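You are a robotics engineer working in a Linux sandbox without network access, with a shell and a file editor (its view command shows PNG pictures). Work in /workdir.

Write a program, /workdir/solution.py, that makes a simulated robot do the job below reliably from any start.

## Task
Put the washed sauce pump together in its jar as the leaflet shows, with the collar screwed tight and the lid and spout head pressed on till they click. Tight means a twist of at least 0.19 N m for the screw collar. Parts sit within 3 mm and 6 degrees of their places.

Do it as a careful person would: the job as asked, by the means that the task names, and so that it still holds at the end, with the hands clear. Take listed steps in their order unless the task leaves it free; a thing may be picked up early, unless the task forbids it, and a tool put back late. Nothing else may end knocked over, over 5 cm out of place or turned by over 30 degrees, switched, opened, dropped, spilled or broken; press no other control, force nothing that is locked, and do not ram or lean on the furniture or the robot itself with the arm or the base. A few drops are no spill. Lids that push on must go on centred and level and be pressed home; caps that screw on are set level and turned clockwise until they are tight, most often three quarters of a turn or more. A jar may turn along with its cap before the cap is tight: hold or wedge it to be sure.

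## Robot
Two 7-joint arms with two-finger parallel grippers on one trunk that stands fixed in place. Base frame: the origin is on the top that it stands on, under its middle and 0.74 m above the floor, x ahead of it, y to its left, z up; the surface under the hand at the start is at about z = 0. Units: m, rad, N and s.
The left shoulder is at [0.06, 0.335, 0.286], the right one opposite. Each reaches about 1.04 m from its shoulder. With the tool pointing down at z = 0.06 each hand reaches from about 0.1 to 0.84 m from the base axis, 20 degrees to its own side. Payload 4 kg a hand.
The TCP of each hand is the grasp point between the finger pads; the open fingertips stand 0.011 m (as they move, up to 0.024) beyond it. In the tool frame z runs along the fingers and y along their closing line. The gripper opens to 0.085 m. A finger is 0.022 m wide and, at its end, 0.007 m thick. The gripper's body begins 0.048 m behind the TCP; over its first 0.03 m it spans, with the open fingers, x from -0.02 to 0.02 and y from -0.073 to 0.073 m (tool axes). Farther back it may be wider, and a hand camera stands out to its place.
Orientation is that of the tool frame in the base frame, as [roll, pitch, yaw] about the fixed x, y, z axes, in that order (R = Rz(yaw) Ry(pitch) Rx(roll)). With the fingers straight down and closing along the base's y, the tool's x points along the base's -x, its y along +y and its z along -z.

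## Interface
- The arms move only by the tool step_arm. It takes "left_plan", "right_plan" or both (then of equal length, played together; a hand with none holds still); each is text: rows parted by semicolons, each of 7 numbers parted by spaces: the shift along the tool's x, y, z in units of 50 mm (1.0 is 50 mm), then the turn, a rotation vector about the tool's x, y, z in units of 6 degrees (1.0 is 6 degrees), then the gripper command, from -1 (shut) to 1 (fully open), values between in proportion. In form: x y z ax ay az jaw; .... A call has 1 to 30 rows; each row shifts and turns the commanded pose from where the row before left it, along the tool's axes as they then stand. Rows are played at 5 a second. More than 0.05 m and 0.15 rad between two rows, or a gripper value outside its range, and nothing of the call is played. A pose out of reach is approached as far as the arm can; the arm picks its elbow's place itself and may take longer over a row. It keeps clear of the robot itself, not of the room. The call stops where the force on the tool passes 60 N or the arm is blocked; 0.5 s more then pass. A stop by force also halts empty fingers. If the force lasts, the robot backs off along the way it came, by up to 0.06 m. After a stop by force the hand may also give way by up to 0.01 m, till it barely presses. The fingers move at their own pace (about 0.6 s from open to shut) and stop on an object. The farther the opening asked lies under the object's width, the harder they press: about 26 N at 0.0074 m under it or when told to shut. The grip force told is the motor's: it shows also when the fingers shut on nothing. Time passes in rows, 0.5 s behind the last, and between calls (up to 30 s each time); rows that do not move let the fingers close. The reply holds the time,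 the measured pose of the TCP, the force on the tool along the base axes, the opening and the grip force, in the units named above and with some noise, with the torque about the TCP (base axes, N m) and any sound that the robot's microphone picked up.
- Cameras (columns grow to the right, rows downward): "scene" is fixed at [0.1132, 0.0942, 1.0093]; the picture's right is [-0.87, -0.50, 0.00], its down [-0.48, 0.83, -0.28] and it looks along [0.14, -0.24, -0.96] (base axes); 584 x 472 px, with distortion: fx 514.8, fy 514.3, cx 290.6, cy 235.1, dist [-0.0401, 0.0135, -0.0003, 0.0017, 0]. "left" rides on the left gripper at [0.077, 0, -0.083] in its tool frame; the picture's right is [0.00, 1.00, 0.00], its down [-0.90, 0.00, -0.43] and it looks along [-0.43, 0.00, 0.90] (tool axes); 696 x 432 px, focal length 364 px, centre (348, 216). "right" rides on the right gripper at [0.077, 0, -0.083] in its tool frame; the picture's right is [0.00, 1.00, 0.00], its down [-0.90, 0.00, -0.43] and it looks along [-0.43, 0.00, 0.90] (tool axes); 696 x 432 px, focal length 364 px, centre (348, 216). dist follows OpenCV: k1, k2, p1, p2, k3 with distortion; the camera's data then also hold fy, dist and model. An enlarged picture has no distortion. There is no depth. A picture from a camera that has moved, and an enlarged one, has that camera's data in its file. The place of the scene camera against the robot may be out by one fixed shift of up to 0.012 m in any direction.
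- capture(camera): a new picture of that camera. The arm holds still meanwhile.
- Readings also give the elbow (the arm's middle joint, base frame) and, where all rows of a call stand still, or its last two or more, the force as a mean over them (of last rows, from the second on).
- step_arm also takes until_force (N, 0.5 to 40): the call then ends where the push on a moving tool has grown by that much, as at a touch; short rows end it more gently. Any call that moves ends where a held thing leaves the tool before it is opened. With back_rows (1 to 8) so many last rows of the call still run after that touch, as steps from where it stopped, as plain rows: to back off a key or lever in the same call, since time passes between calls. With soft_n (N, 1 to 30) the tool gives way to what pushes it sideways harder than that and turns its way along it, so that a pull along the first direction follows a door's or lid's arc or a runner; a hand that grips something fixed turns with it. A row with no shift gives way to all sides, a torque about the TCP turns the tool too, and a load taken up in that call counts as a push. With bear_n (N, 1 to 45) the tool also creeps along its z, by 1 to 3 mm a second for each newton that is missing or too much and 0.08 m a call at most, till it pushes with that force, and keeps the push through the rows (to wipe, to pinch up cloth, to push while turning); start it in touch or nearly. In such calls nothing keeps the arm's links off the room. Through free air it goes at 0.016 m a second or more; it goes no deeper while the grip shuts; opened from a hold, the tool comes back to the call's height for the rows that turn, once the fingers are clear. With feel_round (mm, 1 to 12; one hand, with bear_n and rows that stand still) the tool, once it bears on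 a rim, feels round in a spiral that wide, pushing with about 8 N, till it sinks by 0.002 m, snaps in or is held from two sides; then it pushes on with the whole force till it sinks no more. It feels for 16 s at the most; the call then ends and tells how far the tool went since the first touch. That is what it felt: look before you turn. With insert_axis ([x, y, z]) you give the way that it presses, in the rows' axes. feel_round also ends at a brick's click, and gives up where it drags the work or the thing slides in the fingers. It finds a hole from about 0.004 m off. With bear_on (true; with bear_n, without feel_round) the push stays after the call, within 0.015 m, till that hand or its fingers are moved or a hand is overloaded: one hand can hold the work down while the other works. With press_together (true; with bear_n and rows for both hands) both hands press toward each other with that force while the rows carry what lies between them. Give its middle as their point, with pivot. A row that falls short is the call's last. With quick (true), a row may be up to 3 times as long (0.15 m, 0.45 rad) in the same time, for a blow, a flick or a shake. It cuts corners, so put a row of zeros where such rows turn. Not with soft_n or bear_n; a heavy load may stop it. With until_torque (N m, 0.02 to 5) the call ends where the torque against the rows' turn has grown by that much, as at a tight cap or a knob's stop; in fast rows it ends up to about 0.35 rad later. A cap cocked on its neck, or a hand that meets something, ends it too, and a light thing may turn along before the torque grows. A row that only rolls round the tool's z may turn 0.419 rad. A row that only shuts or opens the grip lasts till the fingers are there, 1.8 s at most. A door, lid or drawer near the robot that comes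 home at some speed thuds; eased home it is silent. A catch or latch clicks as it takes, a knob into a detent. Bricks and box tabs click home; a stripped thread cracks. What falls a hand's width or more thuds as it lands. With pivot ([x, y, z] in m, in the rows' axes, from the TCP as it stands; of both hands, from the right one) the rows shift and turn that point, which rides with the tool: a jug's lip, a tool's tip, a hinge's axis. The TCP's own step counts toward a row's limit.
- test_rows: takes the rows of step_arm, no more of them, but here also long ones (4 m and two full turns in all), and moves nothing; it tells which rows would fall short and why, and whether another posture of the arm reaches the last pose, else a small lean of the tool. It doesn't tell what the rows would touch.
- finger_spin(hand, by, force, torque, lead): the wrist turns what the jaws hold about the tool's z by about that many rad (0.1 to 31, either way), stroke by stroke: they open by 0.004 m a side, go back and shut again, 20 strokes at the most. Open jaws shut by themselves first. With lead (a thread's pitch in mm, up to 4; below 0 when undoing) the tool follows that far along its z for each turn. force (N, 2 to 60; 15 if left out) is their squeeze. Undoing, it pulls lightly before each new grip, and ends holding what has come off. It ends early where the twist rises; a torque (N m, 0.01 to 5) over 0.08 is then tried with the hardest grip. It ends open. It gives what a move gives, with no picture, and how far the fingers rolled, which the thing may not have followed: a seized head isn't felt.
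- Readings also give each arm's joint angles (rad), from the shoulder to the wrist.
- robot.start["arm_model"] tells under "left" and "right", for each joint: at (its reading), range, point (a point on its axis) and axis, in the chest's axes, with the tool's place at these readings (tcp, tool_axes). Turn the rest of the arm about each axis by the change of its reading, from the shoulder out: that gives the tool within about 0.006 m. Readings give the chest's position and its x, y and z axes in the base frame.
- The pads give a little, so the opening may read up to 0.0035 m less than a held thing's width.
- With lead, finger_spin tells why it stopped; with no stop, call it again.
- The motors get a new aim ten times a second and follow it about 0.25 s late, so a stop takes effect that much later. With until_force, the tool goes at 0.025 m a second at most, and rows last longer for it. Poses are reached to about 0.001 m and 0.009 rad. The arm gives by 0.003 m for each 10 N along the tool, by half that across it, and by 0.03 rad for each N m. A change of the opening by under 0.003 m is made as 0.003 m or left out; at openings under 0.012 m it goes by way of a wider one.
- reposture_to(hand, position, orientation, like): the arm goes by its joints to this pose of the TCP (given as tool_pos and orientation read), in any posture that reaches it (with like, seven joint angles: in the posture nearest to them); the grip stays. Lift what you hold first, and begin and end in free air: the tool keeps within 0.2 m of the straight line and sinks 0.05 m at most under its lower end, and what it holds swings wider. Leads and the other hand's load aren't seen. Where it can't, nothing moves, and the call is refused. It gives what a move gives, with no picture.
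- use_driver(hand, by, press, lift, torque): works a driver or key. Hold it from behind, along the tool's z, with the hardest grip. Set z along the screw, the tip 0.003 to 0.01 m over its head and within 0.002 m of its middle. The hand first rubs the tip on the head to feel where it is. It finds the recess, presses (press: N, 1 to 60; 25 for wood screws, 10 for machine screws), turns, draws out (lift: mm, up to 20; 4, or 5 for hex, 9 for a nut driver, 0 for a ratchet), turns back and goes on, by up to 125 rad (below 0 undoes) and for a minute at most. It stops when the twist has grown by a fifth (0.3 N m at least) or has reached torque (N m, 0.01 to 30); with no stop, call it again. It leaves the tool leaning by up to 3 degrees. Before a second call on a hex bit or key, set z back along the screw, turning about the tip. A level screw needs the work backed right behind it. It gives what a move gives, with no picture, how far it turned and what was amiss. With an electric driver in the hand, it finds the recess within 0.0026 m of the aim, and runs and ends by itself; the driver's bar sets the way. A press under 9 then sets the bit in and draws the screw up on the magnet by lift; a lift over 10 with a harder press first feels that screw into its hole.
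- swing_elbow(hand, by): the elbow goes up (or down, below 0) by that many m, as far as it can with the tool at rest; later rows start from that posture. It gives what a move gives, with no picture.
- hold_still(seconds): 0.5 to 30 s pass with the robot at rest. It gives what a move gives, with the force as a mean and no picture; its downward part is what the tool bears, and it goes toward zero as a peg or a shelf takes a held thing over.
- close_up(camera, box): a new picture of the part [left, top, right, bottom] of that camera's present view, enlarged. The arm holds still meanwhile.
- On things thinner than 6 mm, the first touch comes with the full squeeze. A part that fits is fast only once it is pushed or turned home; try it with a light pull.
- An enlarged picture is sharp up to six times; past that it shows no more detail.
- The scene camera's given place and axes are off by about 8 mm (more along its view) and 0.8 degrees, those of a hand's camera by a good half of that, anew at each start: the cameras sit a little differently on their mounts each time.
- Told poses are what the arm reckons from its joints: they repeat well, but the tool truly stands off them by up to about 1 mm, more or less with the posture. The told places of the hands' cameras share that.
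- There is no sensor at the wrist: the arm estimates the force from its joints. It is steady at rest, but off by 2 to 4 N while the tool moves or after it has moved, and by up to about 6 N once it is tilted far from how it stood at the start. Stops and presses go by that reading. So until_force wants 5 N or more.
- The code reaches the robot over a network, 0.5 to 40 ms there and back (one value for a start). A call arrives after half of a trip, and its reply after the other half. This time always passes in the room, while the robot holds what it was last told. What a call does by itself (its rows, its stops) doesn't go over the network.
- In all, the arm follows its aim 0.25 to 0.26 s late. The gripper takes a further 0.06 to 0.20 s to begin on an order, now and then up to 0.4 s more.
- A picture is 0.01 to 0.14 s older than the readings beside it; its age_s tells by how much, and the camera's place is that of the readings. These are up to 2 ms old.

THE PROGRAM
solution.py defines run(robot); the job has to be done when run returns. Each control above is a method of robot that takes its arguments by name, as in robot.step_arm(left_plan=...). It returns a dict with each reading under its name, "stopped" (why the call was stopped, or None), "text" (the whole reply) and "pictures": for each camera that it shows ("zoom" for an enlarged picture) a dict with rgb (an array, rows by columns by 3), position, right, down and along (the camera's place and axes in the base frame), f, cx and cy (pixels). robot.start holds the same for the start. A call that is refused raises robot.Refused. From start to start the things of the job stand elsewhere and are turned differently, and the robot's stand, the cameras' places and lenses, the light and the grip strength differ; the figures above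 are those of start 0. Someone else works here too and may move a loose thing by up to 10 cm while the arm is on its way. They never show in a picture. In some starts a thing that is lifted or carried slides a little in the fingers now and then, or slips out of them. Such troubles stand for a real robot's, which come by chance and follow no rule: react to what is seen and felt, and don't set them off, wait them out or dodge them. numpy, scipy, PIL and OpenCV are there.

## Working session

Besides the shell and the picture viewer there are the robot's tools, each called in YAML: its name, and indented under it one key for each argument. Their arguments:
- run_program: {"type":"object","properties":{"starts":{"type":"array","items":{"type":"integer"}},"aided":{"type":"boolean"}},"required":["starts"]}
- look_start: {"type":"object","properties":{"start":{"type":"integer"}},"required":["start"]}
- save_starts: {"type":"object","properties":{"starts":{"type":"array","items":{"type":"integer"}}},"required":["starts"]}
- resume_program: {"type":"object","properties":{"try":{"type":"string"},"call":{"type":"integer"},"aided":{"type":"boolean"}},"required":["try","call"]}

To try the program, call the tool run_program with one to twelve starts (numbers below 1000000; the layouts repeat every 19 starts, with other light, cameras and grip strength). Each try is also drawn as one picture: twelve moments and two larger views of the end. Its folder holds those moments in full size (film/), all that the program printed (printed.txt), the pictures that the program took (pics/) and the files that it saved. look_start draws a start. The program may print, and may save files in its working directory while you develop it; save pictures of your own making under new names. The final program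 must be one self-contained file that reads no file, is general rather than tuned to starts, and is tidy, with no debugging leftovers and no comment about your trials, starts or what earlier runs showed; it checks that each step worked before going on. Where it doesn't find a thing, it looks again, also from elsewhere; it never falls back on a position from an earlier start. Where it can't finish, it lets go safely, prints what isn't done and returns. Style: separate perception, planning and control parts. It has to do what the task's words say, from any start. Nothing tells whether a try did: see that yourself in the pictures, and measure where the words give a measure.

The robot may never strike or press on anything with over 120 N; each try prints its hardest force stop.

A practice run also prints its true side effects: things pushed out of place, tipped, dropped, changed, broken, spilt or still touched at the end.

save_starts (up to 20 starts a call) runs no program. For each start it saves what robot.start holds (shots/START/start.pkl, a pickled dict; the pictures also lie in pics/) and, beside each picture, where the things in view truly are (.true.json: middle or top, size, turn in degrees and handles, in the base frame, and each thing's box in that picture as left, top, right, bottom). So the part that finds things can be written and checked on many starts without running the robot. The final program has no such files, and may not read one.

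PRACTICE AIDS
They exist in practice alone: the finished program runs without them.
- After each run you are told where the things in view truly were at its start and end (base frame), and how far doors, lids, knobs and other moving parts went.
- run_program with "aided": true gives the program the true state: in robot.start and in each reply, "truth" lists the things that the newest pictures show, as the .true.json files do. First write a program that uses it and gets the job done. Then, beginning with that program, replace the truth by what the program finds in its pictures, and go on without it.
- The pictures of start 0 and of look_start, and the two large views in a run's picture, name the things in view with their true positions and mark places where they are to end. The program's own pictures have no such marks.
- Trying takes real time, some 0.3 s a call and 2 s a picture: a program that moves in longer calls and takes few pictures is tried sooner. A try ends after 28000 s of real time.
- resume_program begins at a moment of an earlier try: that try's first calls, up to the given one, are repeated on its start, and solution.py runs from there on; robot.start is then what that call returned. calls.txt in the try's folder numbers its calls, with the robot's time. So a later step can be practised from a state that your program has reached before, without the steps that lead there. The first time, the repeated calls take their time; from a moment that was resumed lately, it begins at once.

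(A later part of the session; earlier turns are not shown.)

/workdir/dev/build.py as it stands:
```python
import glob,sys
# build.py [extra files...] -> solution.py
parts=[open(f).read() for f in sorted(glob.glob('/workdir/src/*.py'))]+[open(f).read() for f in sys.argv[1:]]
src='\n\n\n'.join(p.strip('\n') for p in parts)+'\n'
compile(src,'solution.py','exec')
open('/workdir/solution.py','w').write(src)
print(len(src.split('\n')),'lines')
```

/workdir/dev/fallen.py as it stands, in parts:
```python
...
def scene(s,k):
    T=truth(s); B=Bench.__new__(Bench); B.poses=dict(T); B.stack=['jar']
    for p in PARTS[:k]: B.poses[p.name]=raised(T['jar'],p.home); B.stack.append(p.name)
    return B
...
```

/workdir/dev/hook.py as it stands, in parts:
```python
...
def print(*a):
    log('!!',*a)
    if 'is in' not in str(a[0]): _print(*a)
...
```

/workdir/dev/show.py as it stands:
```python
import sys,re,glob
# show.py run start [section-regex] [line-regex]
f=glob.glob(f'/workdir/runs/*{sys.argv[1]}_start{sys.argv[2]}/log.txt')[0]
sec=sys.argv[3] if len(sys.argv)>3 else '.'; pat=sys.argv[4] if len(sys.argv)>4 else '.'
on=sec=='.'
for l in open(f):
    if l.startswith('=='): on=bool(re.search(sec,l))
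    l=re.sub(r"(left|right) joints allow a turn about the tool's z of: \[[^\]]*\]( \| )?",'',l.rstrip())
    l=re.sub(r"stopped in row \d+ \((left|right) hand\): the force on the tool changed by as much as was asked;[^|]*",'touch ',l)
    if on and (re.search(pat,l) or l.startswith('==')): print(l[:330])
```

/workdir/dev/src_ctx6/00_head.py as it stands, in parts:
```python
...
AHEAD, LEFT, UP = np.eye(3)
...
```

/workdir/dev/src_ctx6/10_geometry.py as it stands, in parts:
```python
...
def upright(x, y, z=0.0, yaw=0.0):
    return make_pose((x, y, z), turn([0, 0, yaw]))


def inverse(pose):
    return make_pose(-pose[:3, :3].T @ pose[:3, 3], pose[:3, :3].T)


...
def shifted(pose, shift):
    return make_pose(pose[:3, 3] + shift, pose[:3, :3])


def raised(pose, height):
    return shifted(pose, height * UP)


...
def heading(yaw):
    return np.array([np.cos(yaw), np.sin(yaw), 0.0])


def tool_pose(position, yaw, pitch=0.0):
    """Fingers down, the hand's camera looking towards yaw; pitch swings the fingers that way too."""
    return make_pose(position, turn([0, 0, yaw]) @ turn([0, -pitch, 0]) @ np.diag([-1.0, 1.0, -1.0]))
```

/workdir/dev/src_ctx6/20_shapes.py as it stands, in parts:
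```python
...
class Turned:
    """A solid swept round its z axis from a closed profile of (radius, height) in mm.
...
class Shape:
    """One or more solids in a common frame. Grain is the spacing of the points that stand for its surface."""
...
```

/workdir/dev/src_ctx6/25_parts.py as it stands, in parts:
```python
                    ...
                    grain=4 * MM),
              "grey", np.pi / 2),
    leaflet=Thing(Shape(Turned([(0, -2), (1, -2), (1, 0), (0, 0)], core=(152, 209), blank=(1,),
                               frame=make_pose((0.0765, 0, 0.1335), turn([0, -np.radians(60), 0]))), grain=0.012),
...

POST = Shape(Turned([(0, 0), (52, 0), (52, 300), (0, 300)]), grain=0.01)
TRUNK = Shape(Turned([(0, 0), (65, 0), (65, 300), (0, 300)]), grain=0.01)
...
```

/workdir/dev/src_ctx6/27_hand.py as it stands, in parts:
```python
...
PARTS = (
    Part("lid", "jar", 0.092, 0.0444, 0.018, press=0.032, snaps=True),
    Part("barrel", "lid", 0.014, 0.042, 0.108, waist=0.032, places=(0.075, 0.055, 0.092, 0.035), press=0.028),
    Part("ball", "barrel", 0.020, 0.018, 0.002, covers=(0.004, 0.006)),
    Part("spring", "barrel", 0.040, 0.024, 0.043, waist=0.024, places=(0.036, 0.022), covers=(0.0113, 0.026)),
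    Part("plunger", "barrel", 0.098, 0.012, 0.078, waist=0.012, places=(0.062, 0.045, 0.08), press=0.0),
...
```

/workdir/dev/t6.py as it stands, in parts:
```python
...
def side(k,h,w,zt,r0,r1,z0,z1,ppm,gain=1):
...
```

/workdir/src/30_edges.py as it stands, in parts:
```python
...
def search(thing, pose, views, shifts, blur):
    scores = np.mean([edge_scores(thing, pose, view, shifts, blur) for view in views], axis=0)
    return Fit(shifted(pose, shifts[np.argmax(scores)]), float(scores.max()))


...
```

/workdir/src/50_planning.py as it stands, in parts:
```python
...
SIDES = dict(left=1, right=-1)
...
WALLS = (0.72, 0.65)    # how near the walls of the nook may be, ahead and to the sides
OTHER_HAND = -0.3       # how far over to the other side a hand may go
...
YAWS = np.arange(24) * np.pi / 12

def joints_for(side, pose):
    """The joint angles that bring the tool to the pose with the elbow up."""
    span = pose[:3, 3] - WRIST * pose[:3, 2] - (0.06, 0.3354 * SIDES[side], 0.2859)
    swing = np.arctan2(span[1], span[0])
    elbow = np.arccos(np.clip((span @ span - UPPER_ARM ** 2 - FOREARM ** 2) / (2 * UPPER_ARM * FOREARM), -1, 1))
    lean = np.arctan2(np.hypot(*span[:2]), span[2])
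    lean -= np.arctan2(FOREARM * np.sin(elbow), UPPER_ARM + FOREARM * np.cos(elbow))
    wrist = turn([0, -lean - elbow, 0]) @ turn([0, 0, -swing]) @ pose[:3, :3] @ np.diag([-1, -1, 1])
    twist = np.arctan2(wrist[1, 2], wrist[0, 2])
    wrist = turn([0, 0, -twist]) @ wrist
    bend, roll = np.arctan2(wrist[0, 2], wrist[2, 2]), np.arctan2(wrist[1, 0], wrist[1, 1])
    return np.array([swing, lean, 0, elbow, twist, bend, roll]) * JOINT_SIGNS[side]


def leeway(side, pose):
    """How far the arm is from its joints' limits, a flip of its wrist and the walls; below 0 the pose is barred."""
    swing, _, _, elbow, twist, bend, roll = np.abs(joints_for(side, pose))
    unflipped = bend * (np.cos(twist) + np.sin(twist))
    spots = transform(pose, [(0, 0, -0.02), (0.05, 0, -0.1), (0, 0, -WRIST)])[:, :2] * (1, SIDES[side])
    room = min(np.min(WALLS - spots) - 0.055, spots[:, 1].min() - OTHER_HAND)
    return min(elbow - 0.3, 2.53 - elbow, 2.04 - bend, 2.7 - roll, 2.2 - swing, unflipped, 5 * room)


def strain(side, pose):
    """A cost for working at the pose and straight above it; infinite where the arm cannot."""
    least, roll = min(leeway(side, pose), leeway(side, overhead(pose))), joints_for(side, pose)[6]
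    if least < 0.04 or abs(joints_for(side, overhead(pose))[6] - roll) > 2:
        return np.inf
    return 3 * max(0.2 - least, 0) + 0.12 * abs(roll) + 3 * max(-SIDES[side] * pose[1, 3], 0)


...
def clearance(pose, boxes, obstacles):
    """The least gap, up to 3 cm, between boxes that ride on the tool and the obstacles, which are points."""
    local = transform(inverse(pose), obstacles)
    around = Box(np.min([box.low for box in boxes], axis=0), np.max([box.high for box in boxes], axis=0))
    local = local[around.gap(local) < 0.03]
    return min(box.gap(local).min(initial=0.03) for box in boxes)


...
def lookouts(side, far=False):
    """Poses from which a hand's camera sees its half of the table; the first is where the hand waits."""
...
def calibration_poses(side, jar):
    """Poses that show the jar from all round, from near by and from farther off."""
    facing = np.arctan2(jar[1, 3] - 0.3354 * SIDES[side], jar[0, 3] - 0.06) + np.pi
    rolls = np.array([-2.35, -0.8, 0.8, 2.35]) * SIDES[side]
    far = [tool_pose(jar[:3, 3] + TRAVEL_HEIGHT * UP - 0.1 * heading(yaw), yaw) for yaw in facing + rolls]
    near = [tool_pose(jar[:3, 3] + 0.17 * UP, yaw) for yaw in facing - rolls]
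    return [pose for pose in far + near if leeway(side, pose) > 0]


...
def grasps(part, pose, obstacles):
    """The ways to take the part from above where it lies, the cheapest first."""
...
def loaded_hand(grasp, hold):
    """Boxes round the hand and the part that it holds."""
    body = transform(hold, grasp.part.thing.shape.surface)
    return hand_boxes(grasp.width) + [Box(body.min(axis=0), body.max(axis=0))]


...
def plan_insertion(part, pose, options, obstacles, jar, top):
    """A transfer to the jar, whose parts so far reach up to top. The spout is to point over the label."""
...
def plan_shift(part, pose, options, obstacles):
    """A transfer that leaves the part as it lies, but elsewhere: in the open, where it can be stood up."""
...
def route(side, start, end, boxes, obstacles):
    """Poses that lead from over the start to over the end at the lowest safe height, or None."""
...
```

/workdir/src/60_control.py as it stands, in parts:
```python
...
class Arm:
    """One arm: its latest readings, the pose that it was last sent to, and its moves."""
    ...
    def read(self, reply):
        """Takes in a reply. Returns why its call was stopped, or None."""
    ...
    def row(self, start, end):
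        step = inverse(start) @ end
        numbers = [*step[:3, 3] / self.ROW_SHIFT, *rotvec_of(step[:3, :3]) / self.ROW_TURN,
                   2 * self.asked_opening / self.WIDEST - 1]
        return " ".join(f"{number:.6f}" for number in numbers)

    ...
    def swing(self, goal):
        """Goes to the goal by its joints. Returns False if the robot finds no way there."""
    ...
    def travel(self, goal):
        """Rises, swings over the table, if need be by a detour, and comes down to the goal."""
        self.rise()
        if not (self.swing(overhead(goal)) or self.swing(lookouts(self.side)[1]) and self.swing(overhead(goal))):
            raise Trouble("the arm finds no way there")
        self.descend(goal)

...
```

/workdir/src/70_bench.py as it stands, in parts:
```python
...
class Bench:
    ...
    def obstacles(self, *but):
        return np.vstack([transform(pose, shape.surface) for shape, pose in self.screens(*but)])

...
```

```bash
cd /workdir && python3 dev/show.py 027 47 plunger | grep -v " hold " | head -40 | cut -c1-330; echo; grep -h "leant\|hardest" runs/027_*/log.txt | head -3 | cut -c1-300; grep -c " swin " runs/027_*/log.txt
```

```text
== plunger real 507 cpu 90
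  307 step l t610.6 p 329.3 51.9 320.8 F -0.8 2.8 -0.5 Tz -0.200 w 43.5 g 0  plunger:92 -217 48 y-110 t0
  308 repo l t614.6 p 330.0 439.9 380.1 F -1.0 1.3 -2.3 Tz -0.330 w 43.5 g 0  plunger:92 -217 48 y-110 t0
  309 repo r t619.6 p 89.8 -215.1 319.4 F 0.2 -1.2 0.5 Tz 0.120 w 38.4 g 0 ELBOW y -0.52 j 1.28 -0.48 -0.01 2.15 -0.01 1.48 0.28  plunger:92 -217 48 y-110 t0
  312 repo r t624.3 p 164.9 -258.9 319.8 F -1.6 -0.5 0.4 Tz -0.090 w 38.4 g 0  plunger:92 -217 48 y-110 t0
   F fit_loose plunger pic 314 sup 0.65 d 2.4 -1.5 0.0 err 0.2 0.1 0.0 tilt 0.2/0 cpu 1.7
   F rate spout - cpu 0.0
   F rate bush - cpu 0.0
   F rate ring 0.76 cpu 0.2
   F rate collar - cpu 0.0
   F rate rest - cpu 0.0
   F plan_insertion plunger left pitch 0.00/0.00 cost 0.77 open 0.032 to [0.3853 0.0003 0.2007] cpu 0.2
  316 repo r t631.2 p 329.6 -439.9 379.6 F 0.8 -1.1 1.4 Tz 0.130 w 38.4 g 0  plunger:92 -217 48 y-110 t0
  317 step l t632.9 p 330.1 439.8 379.8 F -0.9 1.1 -2.1 Tz -0.330 w 31.6 g 0  plunger:92 -217 48 y-110 t0
  318 repo l t638.3 p 91.7 -216.6 320.1 F -0.5 1.4 -0.2 Tz -0.280 w 31.6 g 0  plunger:92 -217 48 y-110 t0
  319 step l t639.3 p 91.5 -216.3 280.9 F -1.1 2.0 -0.7 Tz -0.020 w 31.6 g 0  plunger:92 -217 48 y-110 t0  left hand out of reach, approached as far as the arm can: row 2 (row 2: the arm would meet the other arm; short by 0.021 m and 0.0 rad)
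!! plunger: it is out of reach
  320 step l t640.2 p 91.6 -216.3 320.0 F -0.9 2.1 -0.4 Tz -0.200 w 31.6 g 0  plunger:92 -217 48 y-110 t0
  321 repo l t643.1 p 385.8 -0.3 320.2 F -1.3 0.9 -1.9 Tz -0.220 w 31.6 g 0  plunger:92 -217 48 y-110 t0
   F fit_resting lid pic 323 sup 0.83 d -0.5 -0.2 -0.5 err -0.2 -0.9 -0.5 tilt 0.1/0 dyaw -0.1 cpu 0.5
  324 repo l t648.3 p 329.3 440.6 380.2 F -0.5 2.3 0.2 Tz -0.160 w 31.6 g 0  plunger:92 -217 48 y-110 t0
  325 repo r t653.3 p 92.5 -216.6 319.9 F 1.5 -0.7 0.5 Tz 0.070 w 38.4 g 0 ELBOW y -0.52 j 1.29 -0.48 0.00 2.15 0.00 1.48 -0.24  plunger:92 -217 48 y-110 t0
  328 repo r t658.1 p 167.4 -260.2 319.3 F -0.4 0.3 -1.0 Tz 0.010 w 38.4 g 0  plunger:92 -217 48 y-110 t0
   F fit_loose plunger pic 330 sup 0.73 d 0.1 -0.3 -0.0 err 0.2 -0.2 -0.0 tilt 0.2/0 cpu 1.8
   F rate spout - cpu 0.0
   F rate bush - cpu 0.0
   F rate ring 0.76 cpu 0.2
   F rate collar - cpu 0.0
   F rate rest - cpu 0.0
   F plan_insertion plunger left pitch 0.00/0.00 cost 0.83 open 0.032 to [0.3848 0.     0.2007] cpu 0.2
  332 repo r t665.0 p 329.8 -440.4 380.2 F 0.1 -1.7 0.9 Tz 0.100 w 38.4 g 0  plunger:92 -217 48 y-110 t0
  333 step l t666.5 p 329.5 440.5 380.1 F -0.6 2.4 0.0 Tz -0.170 w 31.6 g 0  plunger:92 -217 48 y-110 t0
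  334 repo l t672.0 p 91.5 -217.4 320.1 F -1.7 2.1 -1.0 Tz -0.050 w 31.6 g 0  plunger:92 -217 48 y-110 t0
  335 step l t672.9 p 91.9 -216.7 280.6 F -1.5 2.1 -0.7 Tz -0.100 w 31.6 g 0  plunger:92 -217 48 y-110 t0  left hand out of reach, approached as far as the arm can: row 2 (row 2: the arm would meet the other arm; short by 0.021 m and 0.0 rad)
!! plunger: it is out of reach
  336 step l t673.8 p 92.1 -216.8 320.4 F 0.2 3.7 0.1 Tz -0.130 w 31.6 g 0  plunger:92 -217 48 y-110 t0
  337 repo l t676.7 p 385.5 -0.4 320.1 F -1.4 1.4 -1.8 Tz -0.430 w 31.6 g 0  plunger:92 -217 48 y-110 t0
   F fit_resting lid pic 339 sup 0.86 d 0.1 0.0 -0.4 err -0.1 -0.9 -0.4 tilt 0.0/0 dyaw -0.2 cpu 0.5
  340 repo l t681.9 p 330.1 440.2 380.4 F -0.7 2.7 -1.1 Tz -0.260 w 31.6 g 0  plunger:92 -217 48 y-110 t0
  341 repo r t686.8 p 91.8 -217.3 320.2 F 0.6 0.1 2.2 Tz 0.020 w 38.4 g 0 ELBOW y -0.52 j 1.28 -0.48 0.00 2.15 0.00 1.48 -0.23  plunger:92 -217 48 y-110 t0

runs/027_start37/log.txt:0
runs/027_start39/log.txt:1
runs/027_start40/log.txt:1
runs/027_start43/log.txt:0
runs/027_start44/log.txt:0
runs/027_start45/log.txt:1
runs/027_start46/log.txt:0
runs/027_start47/log.txt:1
```

```bash
cd /workdir && python3 dev/show.py 027 44 lid | grep -v " hold \| repo " | tail -42 | cut -c1-230
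```

```text
   F rate collar 0.67 cpu 0.2
   F rate barrel - cpu 0.0
   F rate rest - cpu 0.0
   F rate spring - cpu 0.0
   F rate ball - cpu 0.0
   F plan_insertion lid left pitch 0.20/0.20 cost 0.94 open 0.064 to [0.2232 0.0716 0.1335] cpu 0.1
  147 step l t369.6 p 191.9 157.2 320.3 F 1.1 -0.6 -0.1 Tz 0.180 w 64.5 g 0  lid:240 240 17 y175 t0
  149 step l t373.5 p 240.9 239.0 200.0 F 0.4 0.0 0.7 Tz 0.290 w 64.5 g 0  lid:240 240 17 y175 t0
  150 step l t378.4 p 242.3 238.3 92.0 F -0.8 -0.6 0.8 Tz 0.160 w 64.5 g 0 {'until_force': 10} lid:240 240 17 y175 t0
   F fit_resting lid pic 152 sup 0.81 d -0.2 -0.3 -0.4 err -0.4 0.1 -0.9 tilt 0.1/0 dyaw 0.4 cpu 0.5
  153 step l t382.7 p 242.0 238.8 41.1 F -0.3 -0.7 0.7 Tz 0.290 w 64.5 g 0 {'until_force': 10} lid:240 240 17 y175 t0
   F fit_resting lid pic 155 sup 0.75 d -0.2 0.1 -0.1 err -0.6 0.2 -1.0 tilt 0.2/0 dyaw 0.4 cpu 0.4
  156 step l t384.9 p 242.0 238.7 41.4 F -0.3 -0.7 0.8 Tz 0.290 w 64.5 g 0  lid:240 240 17 y175 t0
  157 step l t386.8 p 241.9 238.5 41.5 F -0.5 -1.1 1.9 Tz 0.260 w 44.7 g 40  lid:240 240 17 y175 t0
!! TEST DROP lid 18 24
      ** shifted lid [0.24, 0.24, 0.017] 176.0 -> [0.241, 0.17, 0.06] -178.0 69 tool [0.2281, 0.113, 0.2071]
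  159 step l t392.5 p 228.1 113.0 207.1 F 0.9 -0.3 0.2 Tz 0.160 w 56.7 g 0  lid:241 170 60 y-178 t69
  160 step l t394.6 p 228.2 113.0 207.1 F 1.0 -0.2 0.2 Tz 0.160 w 0.0 g 29  lid:241 170 60 y-178 t69
!! lid: test drop
  161 step l t397.1 p 228.2 113.0 207.0 F 0.9 -0.3 0.2 Tz 0.140 w 65.1 g 0  lid:241 170 60 y-178 t69
  162 step l t398.5 p 228.5 113.1 320.4 F 0.3 0.0 -0.2 Tz 0.000 w 65.1 g 0  lid:241 170 60 y-178 t69
   F fit_resting jar pic 165 sup 0.71 d 0.2 -0.3 0.3 err 0.5 0.3 -0.1 tilt 0.2/0 dyaw -0.2 cpu 0.5
   F fit_loose lid pic 171 sup 0.22 d -16.9 -24.2 15.8 err -32.3 -79.4 -27.2 tilt 4.8/69 dyaw -8.2 cpu 14.5
   F scan lid views 1  cpu 0.3
   F scan lid views 1 0.21 err -57.0 -39.3 53.0 tilt 0.1/69 dyaw -7.7 ; 0.16 err -48.7 -114.4 52.8 tilt 0.1/69 dyaw 27.9 cpu 2.2
   F fit_loose lid pic 178 sup 0.13 d 18.2 12.4 -96.0 err -38.7 -26.9 -43.1 tilt 0.1/69 dyaw -1.9 cpu 4.7
   F scan lid views 8 0.31 err 0.0 -31.3 -43.0 tilt 0.0/69 dyaw -2.2 ; 0.21 err -11.9 -15.2 -43.0 tilt 0.0/69 dyaw -26.1 cpu 8.0
   F scan lid views 8 0.33 err -8.8 -96.2 53.1 tilt 0.1/69 dyaw -8.4 ; 0.24 err -7.5 -79.0 53.0 tilt 0.1/69 dyaw -7.2 cpu 7.6
   F fit_loose lid pic 210 sup 0.30 d -9.6 -2.3 15.7 err -18.4 -98.4 68.8 tilt 14.4/69 dyaw -8.5 cpu 13.6
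   F fit_loose lid pic 216 sup 0.15 d 1.8 -15.2 0.0 err 1.8 -46.5 -43.0 tilt 0.1/69 dyaw -5.2 cpu 4.6
   F fit_loose lid pic 222 sup 0.33 d -13.3 -18.0 -12.1 err -20.8 -96.9 41.0 tilt 3.5/69 dyaw -8.3 cpu 14.1
   F scan lid views 16 0.29 err -2.1 -30.9 -43.0 tilt 0.0/69 dyaw -3.8 cpu 11.6
   F scan lid views 16 0.31 err -8.7 -96.2 53.1 tilt 0.1/69 dyaw -8.5 ; 0.24 err 3.9 -88.9 53.0 tilt 0.0/69 dyaw -6.2 cpu 8.6
   F fit_loose lid pic 278 sup 0.38 d -12.2 -0.4 -9.9 err -20.9 -96.6 43.2 tilt 2.2/69 dyaw -8.4 cpu 14.4
   F fit_loose lid pic 284 sup 0.15 d 2.5 -16.1 -0.0 err 0.4 -47.0 -43.0 tilt 0.0/69 dyaw -5.3 cpu 4.6
   F fit_loose lid pic 290 sup 0.31 d -19.4 -9.7 -6.4 err -15.5 -98.6 46.6 tilt 7.5/69 dyaw -8.1 cpu 15.3
   F scan lid views 16 0.28 err -1.9 -31.0 -43.0 tilt 0.0/69 dyaw -3.4 cpu 10.2
   F scan lid views 16 0.29 err -5.3 -97.6 53.2 tilt 0.1/69 dyaw -4.6 ; 0.24 err 12.7 -89.8 53.1 tilt 0.0/69 dyaw -8.2 cpu 7.6
   F fit_loose lid pic 346 sup 0.37 d -15.3 0.7 -9.8 err -20.6 -96.8 43.4 tilt 2.8/69 dyaw -8.0 cpu 14.6
   F fit_loose lid pic 352 sup 0.16 d 3.3 -15.4 -0.0 err 1.4 -46.4 -43.0 tilt 0.0/69 dyaw -5.5 cpu 4.9
   F fit_loose lid pic 358 sup 0.33 d -24.6 -9.5 4.2 err -11.9 -99.3 57.3 tilt 4.8/69 dyaw -7.9 cpu 14.8
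!! Stopped: the lid is nowhere to be seen. Not put in: lid, barrel, ball, spring, plunger, bush, collar, ring, spout.
```

```bash
cd /workdir && cat > dev/e11.py <<'E'
def run(robot):
    import pickle
    A={s:Arm(robot,s,[]) for s in SIDES}
    for s in SIDES: A[s].travel(lookouts(s)[0])
    arm=A['left']; out=[]; first=True
    for name,c,dirs in (('other',(0.06,-0.335),(0.7,1.25)),('mast',(0,0),(0.,0.7)),('own',(0.06,0.335),(-1.2,))):
        for d in dirs:
            for k in range(8):
                yaw=d+k*np.pi/4
                p0=np.array([*c,0])+(0.2 if name!='own' else .3)*heading(d)
                top=tool_pose(p0+0.32*UP,yaw)
                if leeway('left',top)<-0.2 or not arm.swing(top): continue
                res=[]
                for z in (0.02,0.1,0.2,0.32):
                    low=raised(top,z-0.32); poses=[top,low]+[shifted(low,-0.006*i*heading(d)) for i in range(1,29)]
                    r=robot.test_rows(left_plan='; '.join(arm.row(a,b) for a,b in zip(poses,poses[1:])))
                    if first: print(r['text'][:600]); first=False
                    m=re.search(r'row (\d+): ([^;)]*)',r['text'])
                    res.append((z,round((0.2 if name!='own' else .3)-0.006*(int(m[1])-2),3),m[2][-22:]) if m else (z,r['text'][:80]))
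                print(name,d,k,res)
E
python3 dev/build.py dev/e11.py
```

```text
1950 lines
```

run_program:
  starts: [9]
  aided: true

```text
start 9: the program ran to its end; ended at 208 s after 199 calls; force stops 0; side effects: none; picture: runs/028_start9/film.png
truly, at the start (base frame, m): sauce jar middle [0.385, 0.001, 0.05], turned 169.0 degrees; pump barrel middle [0.353, -0.241, 0.061], turned 26.0 degrees; valve ball middle [0.331, -0.374, 0.009], turned 11.0 degrees; pump spring middle [0.211, 0.016, 0.029], turned 122.0 degrees; pump plunger middle [0.092, -0.217, 0.048], turned -110.0 degrees; portion ring middle [0.142, 0.007, 0.008], turned -94.0 degrees; jar lid middle [0.189, 0.147, 0.017], turned 14.0 degrees; screw collar middle [0.387, 0.265, 0.018], turned 0.0 degrees; spout head middle [0.485, 0.375, 0.016], turned -119.0 degrees; leaflet middle [0.622, 0.04, 0.133], turned -88.0 degrees; ball rest middle [0.259, -0.135, 0.01], turned -90.0 degrees
truly, at the end (base frame, m): sauce jar middle [0.385, 0.001, 0.05], turned 169.0 degrees; pump barrel middle [0.353, -0.241, 0.061], turned 26.0 degrees; valve ball middle [0.331, -0.374, 0.009], turned 11.0 degrees; pump spring middle [0.211, 0.016, 0.029], turned 122.0 degrees; pump plunger middle [0.092, -0.217, 0.048], turned -110.0 degrees; guide bush middle [0.251, -0.333, 0.009], turned -127.0 degrees; portion ring middle [0.142, 0.007, 0.008], turned -94.0 degrees; jar lid middle [0.189, 0.147, 0.017], turned 14.0 degrees; screw collar middle [0.387, 0.265, 0.018], turned 0.0 degrees; spout head middle [0.485, 0.375, 0.016], turned -119.0 degrees; ball rest middle [0.259, -0.135, 0.01], turned -90.0 degrees
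meet the robot's body"), (0.2, 'every row is in reach'), (0.32, 'every row is in reach')]
mast 0.7 0 [(0.02, 0.206, ' (1 is at the shoulder'), (0.1, 0.098, " meet the robot's body"), (0.2, 0.062, " meet the robot's body"), (0.32, 'every row is in reach')]
mast 0.7 1 [(0.02, 0.206, ' (1 is at the shoulder'), (0.1, 0.062, " meet the robot's body"), (0.2, 0.038, " meet the robot's body"), (0.32, 'every row is in reach')]
mast 0.7 2 [(0.02, 0.206, ' (1 is at the shoulder'), (0.1, 0.086, " meet the robot's body"), (0.2, 0.062, " meet the robot's body"), (0.32, 'every row is in reach')]
mast 0.7 3 [(0.02, 0.206, ' (1 is at the shoulder'), (0.1, 0.062, " meet the robot's body"), (0.2, 'every row is in reach'), (0.32, 'every row is in reach')]
mast 0.7 4 [(0.02, 0.206, ' (1 is at the shoulder'), (0.1, 0.056, " meet the robot's body"), (0.2, 'every row is in reach'), (0.32, 'every row is in reach')]
mast 0.7 5 [(0.02, 0.206, ' (1 is at the shoulder'), (0.1, 0.062, " meet the robot's body"), (0.2, 0.038, " meet the robot's body"), (0.32, 'every row is in reach')]
mast 0.7 6 [(0.02, 0.206, ' (1 is at the shoulder'), (0.1, 0.086, " meet the robot's body"), (0.2, 0.062, " meet the robot's body"), (0.32, 'every row is in reach')]
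mast 0.7 7 [(0.02, 0.206, ' (1 is at the shoulder'), (0.1, 0.068, " meet the robot's body"), (0.2, 0.044, " meet the robot's body"), (0.32, 'every row is in reach')]
own -1.2 1 [(0.02, 0.246, ' (1 is at the shoulder'), (0.1, 0.21, ' (1 is at the shoulder'), (0.2, 'every row is in reach'), (0.32, 'every row is in reach')]
own -1.2 2 [(0.02, 0.246, ' (1 is at the shoulder'), (0.1, 0.21, ' (1 is at the shoulder'), (0.2, 'every row is in reach'), (0.32, 'every row is in reach')]
own -1.2 3 [(0.02, 0.234, ' (1 is at the shoulder'), (0.1, 0.21, ' (1 is at the shoulder'), (0.2, 'every row is in reach'), (0.32, 'every row is in reach')]
own -1.2 4 [(0.02, 0.246, ' (1 is at the shoulder'), (0.1, 0.21, ' (1 is at the shoulder'), (0.2, 'every row is in reach'), (0.32, 'every row is in reach')]
own -1.2 5 [(0.02, 0.234, ' (1 is at the shoulder'), (0.1, 0.21, ' (1 is at the shoulder'), (0.2, 'every row is in reach'), (0.32, 'every row is in reach')]
own -1.2 6 [(0.02, 0.234, ' (1 is at the shoulder'), (0.1, 0.21, ' (1 is at the shoulder'), (0.2, 'every row is in reach'), (0.32, 'every row is in reach')]
own -1.2 7 [(0.02, 0.24, ' (1 is at the shoulder'), (0.1, 0.21, ' (1 is at the shoulder'), (0.2, 'every row is in reach'), (0.32, 'every row is in reach')]
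```

```bash
cd /workdir && sed "s/ meet the robot's body/body/g; s/every row is in reach/ok/g; s/ (1 is at the shoulder/joint/g; s/ould meet the other arm/arm/g" runs/028_start9/printed.txt | cut -c1-260 | head -30
```

```text
left hand would fall short: row 9, 10, 11, 12, 13, 14, 15, 16, 17, 18, 19, 20, 21, 22, 23, 24, 25, 26, 27, 28, 29 (row 9: the arm wouldbody; short by 0.004 m and 0.0 rad; no clear posture reaches the last pose from here)
other 0.7 0 [(0.02, 0.158, "body"), (0.1, 0.158, "body"), (0.2, 0.164, 'uld meet the other arm'), (0.32, 0.122, 'uld meet the other arm')]
other 0.7 1 [(0.02, 0.134, "body"), (0.1, 0.14, 'uld meet the other arm'), (0.2, 0.116, 'uld meet the other arm'), (0.32, 0.11, 'uld meet the other arm')]
other 0.7 2 [(0.02, 0.134, "body"), (0.1, 0.134, "body"), (0.2, 0.14, 'uld meet the other arm'), (0.32, 0.122, 'uld meet the other arm')]
other 0.7 3 [(0.02, 0.11, 'uld meet the other arm'), (0.1, 0.104, 'uld meet the other arm'), (0.2, 0.116, 'uld meet the other arm'), (0.32, 0.098, 'uld meet the other arm')]
other 0.7 4 [(0.02, 0.116, 'uld meet the other arm'), (0.1, 0.116, "body"), (0.2, 0.122, 'uld meet the other arm'), (0.32, 0.092, 'uld meet the other arm')]
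other 0.7 5 [(0.02, 0.116, 'uld meet the other arm'), (0.1, 0.104, 'uld meet the other arm'), (0.2, 0.116, 'uld meet the other arm'), (0.32, 0.11, 'uld meet the other arm')]
other 0.7 6 [(0.02, 0.134, "body"), (0.1, 0.134, "body"), (0.2, 0.14, 'uld meet the other arm'), (0.32, 0.122, 'uld meet the other arm')]
other 0.7 7 [(0.02, 0.134, "body"), (0.1, 0.146, 'uld meet the other arm'), (0.2, 0.122, 'uld meet the other arm'), (0.32, 0.116, 'uld meet the other arm')]
other 1.25 0 [(0.02, 0.158, "body"), (0.1, 0.158, "body"), (0.2, 0.17, 'uld meet the other arm'), (0.32, 0.122, 'uld meet the other arm')]
other 1.25 1 [(0.02, 0.134, "body"), (0.1, 0.146, 'uld meet the other arm'), (0.2, 0.122, 'uld meet the other arm'), (0.32, 0.116, 'uld meet the other arm')]
other 1.25 2 [(0.02, 0.134, "body"), (0.1, 0.134, "body"), (0.2, 0.14, 'uld meet the other arm'), (0.32, 0.128, 'uld meet the other arm')]
other 1.25 3 [(0.02, 0.104, 'uld meet the other arm'), (0.1, 0.104, 'uld meet the other arm'), (0.2, 0.116, 'uld meet the other arm'), (0.32, 0.104, 'uld meet the other arm')]
other 1.25 4 [(0.02, 0.116, 'uld meet the other arm'), (0.1, 0.116, "body"), (0.2, 0.128, 'uld meet the other arm'), (0.32, 0.086, 'uld meet the other arm')]
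other 1.25 5 [(0.02, 0.11, 'uld meet the other arm'), (0.1, 0.104, 'uld meet the other arm'), (0.2, 0.116, 'uld meet the other arm'), (0.32, 0.104, 'uld meet the other arm')]
other 1.25 6 [(0.02, 0.134, "body"), (0.1, 0.134, "body"), (0.2, 0.14, 'uld meet the other arm'), (0.32, 0.128, 'uld meet the other arm')]
other 1.25 7 [(0.02, 0.134, "body"), (0.1, 0.146, 'uld meet the other arm'), (0.2, 0.122, 'uld meet the other arm'), (0.32, 0.122, 'uld meet the other arm')]
mast 0.0 0 [(0.02, 0.11, "body"), (0.1, 0.092, "body"), (0.2, 0.068, "body"), (0.32, 'ok')]
mast 0.0 1 [(0.02, 0.092, "body"), (0.1, 0.062, "body"), (0.2, 'ok'), (0.32, 'ok')]
mast 0.0 2 [(0.02, 0.116, "body"), (0.1, 0.086, "body"), (0.2, 0.062, "body"), (0.32, 'ok')]
mast 0.0 3 [(0.02, 0.092, "body"), (0.1, 0.062, "body"), (0.2, 'ok'), (0.32, 'ok')]
mast 0.0 4 [(0.02, 0.074, "body"), (0.1, 0.05, "body"), (0.2, 'ok'), (0.32, 'ok')]
mast 0.0 5 [(0.02, 0.092, "body"), (0.1, 0.062, "body"), (0.2, 'ok'), (0.32, 'ok')]
mast 0.0 6 [(0.02, 0.116, "body"), (0.1, 0.086, "body"), (0.2, 0.062, "body"), (0.32, 'ok')]
mast 0.0 7 [(0.02, 0.092, "body"), (0.1, 0.062, "body"), (0.2, 'ok'), (0.32, 'ok')]
mast 0.7 0 [(0.02, 0.206, 'joint'), (0.1, 0.098, "body"), (0.2, 0.062, "body"), (0.32, 'ok')]
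mast 0.7 1 [(0.02, 0.206, 'joint'), (0.1, 0.062, "body"), (0.2, 0.038, "body"), (0.32, 'ok')]
mast 0.7 2 [(0.02, 0.206, 'joint'), (0.1, 0.086, "body"), (0.2, 0.062, "body"), (0.32, 'ok')]
mast 0.7 3 [(0.02, 0.206, 'joint'), (0.1, 0.062, "body"), (0.2, 'ok'), (0.32, 'ok')]
mast 0.7 4 [(0.02, 0.206, 'joint'), (0.1, 0.056, "body"), (0.2, 'ok'), (0.32, 'ok')]
```

```bash
cd /workdir && python3 - <<'E'
def sub(f,a,b,n=1):
    s=open(f).read(); assert s.count(a)>=1,(f,a); open(f,'w').write(s.replace(a,b))
f='src/25_parts.py'
sub(f,"POST = Shape(Turned([(0, 0), (52, 0), (52, 300), (0, 300)]), grain=0.01)","POST = Shape(Turned([(0, 0), (55, 0), (55, 100), (68, 150), (68, 500), (0, 500)]), grain=0.01)")
sub(f,'''              "grey", np.pi / 2),
    spout''','''              "grey", np.pi / 2, ((65, 0),)),
    spout''')
sub('src/27_hand.py','''0.0444, 0.018, press=0.032''','''0.0444, 0.018, waist=0.0444, places=(0.026,), press=0.032''')
E
export OMP_NUM_THREADS=1; cat > dev/t28.py <<'E'
from fallen import *
for s in range(19):
    out=[]
    for k,part in enumerate(PARTS):
        B=scene(s,k)
        if part.name not in B.poses: continue
        pose=B.poses[part.name]; ob=B.obstacles(part.name); G=grasps(part,pose,ob); plan=plan_insertion(part,pose,G,ob,B.poses['jar'],B.top)
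        if not plan: out.append(part.name+' NONE')
        elif plan[0].cost>0.5: out.append(f"{part.name} {plan[0].side[0]} p{np.arccos(min(-plan[0].tool[2,2],1)):.2f} c{plan[0].cost:.1f}")
    print(s,out,flush=True)
E
python3 dev/t28.py
```

```text
0 ['plunger r p0.35 c1.3', 'bush r p0.35 c1.5']
1 []
2 ['lid r p0.00 c0.6', 'spout l p0.20 c0.7']
3 ['lid r p0.00 c0.5', 'spring r p0.35 c1.5']
4 ['lid l p0.35 c1.1']
5 ['plunger l p0.00 c0.8', 'spout l p0.35 c1.3']
6 ['ball l p0.20 c0.8']
7 ['lid r p0.00 c0.5', 'ball r p0.35 c1.3']
8 ['lid r p0.00 c0.7', 'ball r p0.20 c0.8', 'collar l p0.50 c1.6', 'ring r p0.20 c0.8']
9 ['plunger l p0.20 c1.5']
10 ['lid r p0.00 c0.6', 'barrel NONE', 'bush r p0.20 c0.8', 'collar l p0.35 c1.4']
11 ['lid l p0.35 c1.1', 'spring l p0.20 c1.4']
12 ['lid l p0.35 c1.2', 'spout l p0.20 c0.8']
13 ['bush l p0.00 c0.6', 'collar l p0.35 c1.3']
14 ['ball r p0.20 c1.0']
15 ['ball r p0.20 c0.8', 'collar l p0.20 c1.1', 'ring l p0.00 c0.5']
16 ['bush r p0.35 c1.2', 'spout r p0.00 c0.6']
17 ['ball r p0.00 c0.6', 'spout l p0.35 c1.2']
18 ['bush NONE', 'ring r p0.20 c0.9']
```

```bash
cd /workdir && export OMP_NUM_THREADS=1; cat > dev/t29.py <<'E'
from fallen import *
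for s,n in ((10,'barrel'),(18,'bush')):
    k=[p.name for p in PARTS].index(n); part=PARTS[k]; B=scene(s,k)
    pose=B.poses[part.name]; ob=B.obstacles(part.name); G=grasps(part,pose,ob)
    print(s,n,pose[:3,3],B.poses['jar'][:3,3],len(G))
    for g in G[:40]:
        hold=inverse(g.tool)@pose; height=max(part.seat,B.top-part.hold)
        T=[upright(*B.poses['jar'][:2,3],height,y)@inverse(hold) for y in YAWS[::2]]; T=[t for t in T if np.isfinite(strain(g.side,t))]
        print('  ',g.side,np.round(g.tool[:3,2],2),np.round(g.tool[:3,0],2),f'{g.cost:.2f}',len(T),sum(bool(route(g.side,raised(g.tool,.03),raised(t,.03),loaded_hand(g,hold),ob)) for t in T),f'{clearance(raised(g.tool,.2),loaded_hand(g,hold),ob):.3f}')
    print(plan_shift(part,pose,G,ob) is not None)
E
python3 dev/t29.py
```

```text
10 barrel [ 0.169 -0.374  0.   ] [ 0.243 -0.022  0.   ] 33
   right [-0.33  0.09 -0.94] [ 0.91 -0.24 -0.34] 1.45 11 0 0.000
   right [-0.3   0.17 -0.94] [ 0.81 -0.47 -0.34] 1.46 11 0 0.000
   right [-0.34  0.   -0.94] [ 0.94 -0.   -0.34] 1.48 11 0 0.000
   right [-0.24  0.24 -0.94] [ 0.66 -0.66 -0.34] 1.50 11 0 0.000
   right [-0.46  0.12 -0.88] [ 0.85 -0.23 -0.48] 1.60 11 0 0.000
   right [-0.42  0.24 -0.88] [ 0.76 -0.44 -0.48] 1.61 11 0 0.000
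   right [-0.48  0.   -0.88] [ 0.88 -0.   -0.48] 1.64 11 0 0.000
   right [-0.34  0.34 -0.88] [ 0.62 -0.62 -0.48] 1.67 11 0 0.000
   right [-0.46 -0.12 -0.88] [ 0.85  0.23 -0.48] 1.72 11 0 0.000
   right [-0.24  0.42 -0.88] [ 0.44 -0.76 -0.48] 1.76 11 0 0.000
   right [-0.33 -0.09 -0.94] [ 0.91  0.24 -0.34] 1.77 11 0 0.000
   right [-0.42 -0.24 -0.88] [ 0.76  0.44 -0.48] 1.83 11 0 0.000
   right [-0.62  0.17 -0.76] [ 0.74 -0.2  -0.64] 2.10 8 0 0.000
   right [-0.56  0.32 -0.76] [ 0.66 -0.38 -0.64] 2.10 7 0 0.000
   right [-0.64  0.   -0.76] [ 0.76 -0.   -0.64] 2.11 7 0 0.000
   right [-0.46  0.46 -0.76] [ 0.54 -0.54 -0.64] 2.11 8 0 0.000
   right [-0.62 -0.17 -0.76] [ 0.74  0.2  -0.64] 2.11 8 0 0.000
   right [-0.32  0.56 -0.76] [ 0.38 -0.66 -0.64] 2.11 7 0 0.000
   right [-0.56 -0.32 -0.76] [ 0.66  0.38 -0.64] 2.11 7 0 0.000
   right [-0.33 -0.09 -0.94] [ 0.91  0.24 -0.34] 2.77 11 0 0.000
   right [-0.12  0.46 -0.88] [ 0.23 -0.85 -0.48] 3.03 11 0 0.006
   right [-0.17  0.62 -0.76] [ 0.2  -0.74 -0.64] 3.05 8 0 0.006
   right [-0.33 -0.09 -0.94] [ 0.91  0.24 -0.34] 3.17 11 0 0.000
   right [-0.17  0.62 -0.76] [ 0.2  -0.74 -0.64] 3.53 8 0 0.006
   right [-0.12  0.46 -0.88] [ 0.23 -0.85 -0.48] 3.59 11 0 0.006
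   right [-0.17  0.62 -0.76] [ 0.2  -0.74 -0.64] 3.82 8 0 0.006
   right [-0.46 -0.46 -0.76] [ 0.54  0.54 -0.64] 3.85 8 0 0.008
   right [-0.12  0.46 -0.88] [ 0.23 -0.85 -0.48] 3.96 11 0 0.006
   right [-0.46 -0.46 -0.76] [ 0.54  0.54 -0.64] 4.13 8 0 0.008
   right [-0.46 -0.46 -0.76] [ 0.54  0.54 -0.64] 4.45 8 0 0.008
   right [ 0.    0.64 -0.76] [-0.   -0.76 -0.64] 4.48 7 0 0.005
   right [ 0.    0.64 -0.76] [-0.   -0.76 -0.64] 5.47 7 0 0.005
   right [ 0.    0.64 -0.76] [-0.   -0.76 -0.64] 5.73 7 0 0.005
False
18 bush [ 0.148 -0.275  0.   ] [ 0.194 -0.018  0.   ] 54
   right [-0.42 -0.24 -0.88] [ 0.76  0.44 -0.48] 1.92 11 0 0.013
   right [-0.34 -0.34 -0.88] [ 0.62  0.62 -0.48] 1.93 11 0 0.011
   right [-0.46 -0.12 -0.88] [ 0.85  0.23 -0.48] 1.95 11 0 0.009
   right [-0.24 -0.42 -0.88] [ 0.44  0.76 -0.48] 1.98 11 0 0.008
   right [-0.56 -0.32 -0.76] [ 0.66  0.38 -0.64] 2.10 8 0 0.014
   right [-0.46 -0.46 -0.76] [ 0.54  0.54 -0.64] 2.10 9 0 0.012
   right [-0.62 -0.17 -0.76] [ 0.74  0.2  -0.64] 2.10 9 0 0.010
   left [-0.24 -0.24 -0.94] [ 0.66  0.66 -0.34] 2.16 11 0 0.012
   left [-0.3  -0.17 -0.94] [ 0.81  0.47 -0.34] 2.18 11 0 0.014
   left [-0.33 -0.09 -0.94] [ 0.91  0.24 -0.34] 2.38 11 0 0.010
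   left [-0.24 -0.42 -0.88] [ 0.44  0.76 -0.48] 2.49 11 0 0.008
   left [-0.12 -0.46 -0.88] [ 0.23  0.85 -0.48] 2.49 11 0 0.007
   left [-0.34 -0.34 -0.88] [ 0.62  0.62 -0.48] 2.52 11 0 0.011
   left [-0.42 -0.24 -0.88] [ 0.76  0.44 -0.48] 2.56 11 0 0.013
   left [-0.46 -0.12 -0.88] [ 0.85  0.23 -0.48] 2.61 11 0 0.009
   left [-0.46 -0.46 -0.76] [ 0.54  0.54 -0.64] 3.02 9 0 0.012
   right [-0.64  0.   -0.76] [ 0.76 -0.   -0.64] 3.07 8 0 0.008
   left [-0.56 -0.32 -0.76] [ 0.66  0.38 -0.64] 3.08 8 0 0.014
   left [-0.62 -0.17 -0.76] [ 0.74  0.2  -0.64] 3.17 9 0 0.010
   left [-0.17 -0.3  -0.94] [ 0.47  0.81 -0.34] 3.18 11 0 0.009
   right [-0.62  0.17 -0.76] [ 0.74 -0.2  -0.64] 3.27 9 0 0.008
   left [-0.33 -0.09 -0.94] [ 0.91  0.24 -0.34] 3.38 11 0 0.010
   right [-0.32 -0.56 -0.76] [ 0.38  0.66 -0.64] 3.57 8 0 0.009
   left [-0.33 -0.09 -0.94] [ 0.91  0.24 -0.34] 3.78 11 0 0.010
   left [-0.17 -0.1  -0.98] [ 0.85  0.49 -0.2 ] 3.81 11 0 0.001
   right [-0.64  0.   -0.76] [ 0.76 -0.   -0.64] 4.07 8 0 0.008
   left [-0.17 -0.3  -0.94] [ 0.47  0.81 -0.34] 4.18 11 0 0.009
   right [-0.62  0.17 -0.76] [ 0.74 -0.2  -0.64] 4.27 9 0 0.008
   right [-0.56  0.32 -0.76] [ 0.66 -0.38 -0.64] 4.32 8 0 0.003
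   left [-0.49 -0.28 -0.83] [-0.71 -0.41  0.56] 4.35 9 0 0.008
   left [-0.32 -0.56 -0.76] [ 0.38  0.66 -0.64] 4.47 8 0 0.009
   right [-0.64  0.   -0.76] [ 0.76 -0.   -0.64] 4.47 8 0 0.008
   right [-0.32 -0.56 -0.76] [ 0.38  0.66 -0.64] 4.57 8 0 0.009
   left [-0.17 -0.3  -0.94] [ 0.47  0.81 -0.34] 4.58 11 0 0.009
   left [-0.4  -0.4  -0.83] [-0.58 -0.58  0.56] 4.59 9 0 0.006
   right [-0.62  0.17 -0.76] [ 0.74 -0.2  -0.64] 4.67 9 0 0.008
   left [-0.17 -0.1  -0.98] [ 0.85  0.49 -0.2 ] 4.81 11 0 0.001
   right [-0.32 -0.56 -0.76] [ 0.38  0.66 -0.64] 4.97 8 0 0.009
   left [-0.15 -0.55 -0.83] [-0.21 -0.8   0.56] 5.15 9 0 0.004
   left [-0.55 -0.15 -0.83] [-0.8  -0.21  0.56] 5.17 9 0 0.004
True
```

```bash
cd /workdir && python3 - <<'E'
def sub(f,a,b,n=1):
    s=open(f).read(); assert s.count(a)>=1,(f,a); open(f,'w').write(s.replace(a,b))
f='src/25_parts.py'
sub(f,"POST = Shape(Turned([(0, 0), (55, 0), (55, 100), (68, 150), (68, 500), (0, 500)]), grain=0.01)","POST = Shape(Turned([(0, 0), (52, 0), (52, 300), (0, 300)]), grain=0.01)")
f='src/50_planning.py'
sub(f,'''    """How far the arm is from its joints' limits, a flip of its wrist and the walls; below 0 the pose is barred."""
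''','''    """How far the arm is from its limits, a flip of its wrist, the walls and the other arm; below 0 it is barred."""
''')
sub(f,'''    room = min(np.min(WALLS - spots) - 0.055, spots[:, 1].min() - OTHER_HAND)
''','''    from_other_arm = np.linalg.norm(spots + (-SHOULDER[0], SHOULDER[1]), axis=1).min()
    room = min(np.min(WALLS - spots) - 0.055, from_other_arm - 0.12, spots[:, 1].min() - OTHER_HAND)
''')
sub(f,'''(0.06, 0.3354 * SIDES[side], 0.2859)''','''shoulder(side)''')
sub(f,'''def joints_for(''','''def shoulder(side):
    return np.array([0.06, 0.3354 * SIDES[side], 0.2859])


def joints_for(''')
sub(f,"spots + (-SHOULDER[0], SHOULDER[1])",'spots - shoulder("right")[:2]')
sub(f,'''    facing = np.arctan2(jar[1, 3] - 0.3354 * SIDES[side], jar[0, 3] - 0.06) + np.pi
''','''    facing = np.arctan2(*(shoulder(side) - jar[:3, 3])[1::-1])
''')
E
export OMP_NUM_THREADS=1; python3 dev/t28.py; sed -n 1,50p src/50_planning.py
```

```text
0 ['plunger r p0.35 c1.3', 'bush r p0.35 c1.5']
1 []
2 ['lid r p0.00 c0.6', 'spout l p0.20 c0.7']
3 ['lid r p0.00 c0.5', 'spring r p0.35 c1.5']
4 ['lid l p0.35 c1.1']
5 ['plunger l p0.00 c0.8', 'spout l p0.35 c1.2']
6 ['ball l p0.20 c0.8']
7 ['lid r p0.00 c0.5', 'ball r p0.35 c1.3']
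8 ['lid r p0.00 c0.7', 'ball r p0.20 c0.8', 'collar l p0.50 c1.6', 'ring r p0.20 c0.8']
9 ['plunger r p0.35 c1.5']
10 ['lid r p0.00 c0.6', 'barrel r p0.50 c1.9', 'bush r p0.20 c0.8', 'collar l p0.35 c1.4']
11 ['lid l p0.35 c1.1', 'spring l p0.00 c1.1']
12 ['lid l p0.35 c1.2', 'spout l p0.20 c0.8']
13 ['bush l p0.00 c0.6', 'collar l p0.35 c1.3']
14 ['ball r p0.20 c1.0']
15 ['ball r p0.20 c0.8', 'collar l p0.20 c1.1', 'ring l p0.00 c0.5']
16 ['bush r p0.35 c1.2', 'spout r p0.00 c0.6']
17 ['ball r p0.00 c0.6', 'spout l p0.35 c1.2']
18 ['bush r p0.50 c1.9', 'ring r p0.20 c0.9']

# ======================================================================================
# Planning: where the hands can go, and how a part is best taken and put down
# ======================================================================================

SIDES = dict(left=1, right=-1)
UPPER_ARM, FOREARM, WRIST = 0.4207, 0.3144, 0.3095
JOINT_SIGNS = dict(left=np.array([-1, 1, 1, 1, 1, 1, 1]), right=np.array([1, 1, -1, 1, -1, 1, -1]))
WALLS = (0.72, 0.65)    # how near the walls of the nook may be, ahead and to the sides
OTHER_HAND = -0.3       # how far over to the other side a hand may go
TRAVEL_HEIGHT = 0.32    # an empty hand passes over everything at this height
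PAD = 0.008             # a part is held this far behind the fingertips
MOST_LEAN = 1.1         # how far from plumb the hand may lean
YAWS = np.arange(24) * np.pi / 12


def shoulder(side):
    return np.array([0.06, 0.3354 * SIDES[side], 0.2859])


def joints_for(side, pose):
    """The joint angles that bring the tool to the pose with the elbow up."""
    span = pose[:3, 3] - WRIST * pose[:3, 2] - shoulder(side)
    swing = np.arctan2(span[1], span[0])
    elbow = np.arccos(np.clip((span @ span - UPPER_ARM ** 2 - FOREARM ** 2) / (2 * UPPER_ARM * FOREARM), -1, 1))
    lean = np.arctan2(np.hypot(*span[:2]), span[2])
    lean -= np.arctan2(FOREARM * np.sin(elbow), UPPER_ARM + FOREARM * np.cos(elbow))
    wrist = turn([0, -lean - elbow, 0]) @ turn([0, 0, -swing]) @ pose[:3, :3] @ np.diag([-1, -1, 1])
    twist = np.arctan2(wrist[1, 2], wrist[0, 2])
    wrist = turn([0, 0, -twist]) @ wrist
    bend, roll = np.arctan2(wrist[0, 2], wrist[2, 2]), np.arctan2(wrist[1, 0], wrist[1, 1])
    return np.array([swing, lean, 0, elbow, twist, bend, roll]) * JOINT_SIGNS[side]


def leeway(side, pose):
    """How far the arm is from its limits, a flip of its wrist, the walls and the other arm; below 0 it is barred."""
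    swing, _, _, elbow, twist, bend, roll = np.abs(joints_for(side, pose))
    unflipped = bend * (np.cos(twist) + np.sin(twist))
    spots = transform(pose, [(0, 0, -0.02), (0.05, 0, -0.1), (0, 0, -WRIST)])[:, :2] * (1, SIDES[side])
    from_other_arm = np.linalg.norm(spots - shoulder("right")[:2], axis=1).min()
    room = min(np.min(WALLS - spots) - 0.055, from_other_arm - 0.12, spots[:, 1].min() - OTHER_HAND)
    return min(elbow - 0.3, 2.53 - elbow, 2.04 - bend, 2.7 - roll, 2.2 - swing, unflipped, 5 * room)


def strain(side, pose):
    """A cost for working at the pose and straight above it; infinite where the arm cannot."""
    least, roll = min(leeway(side, pose), leeway(side, overhead(pose))), joints_for(side, pose)[6]
    if least < 0.04 or abs(joints_for(side, overhead(pose))[6] - roll) > 2:
        return np.inf
    return 3 * max(0.2 - least, 0) + 0.12 * abs(roll) + 3 * max(-SIDES[side] * pose[1, 3], 0)
```

```bash
cd /workdir && python3 dev/build.py dev/spy.py dev/hook.py
```

```text
2073 lines
```

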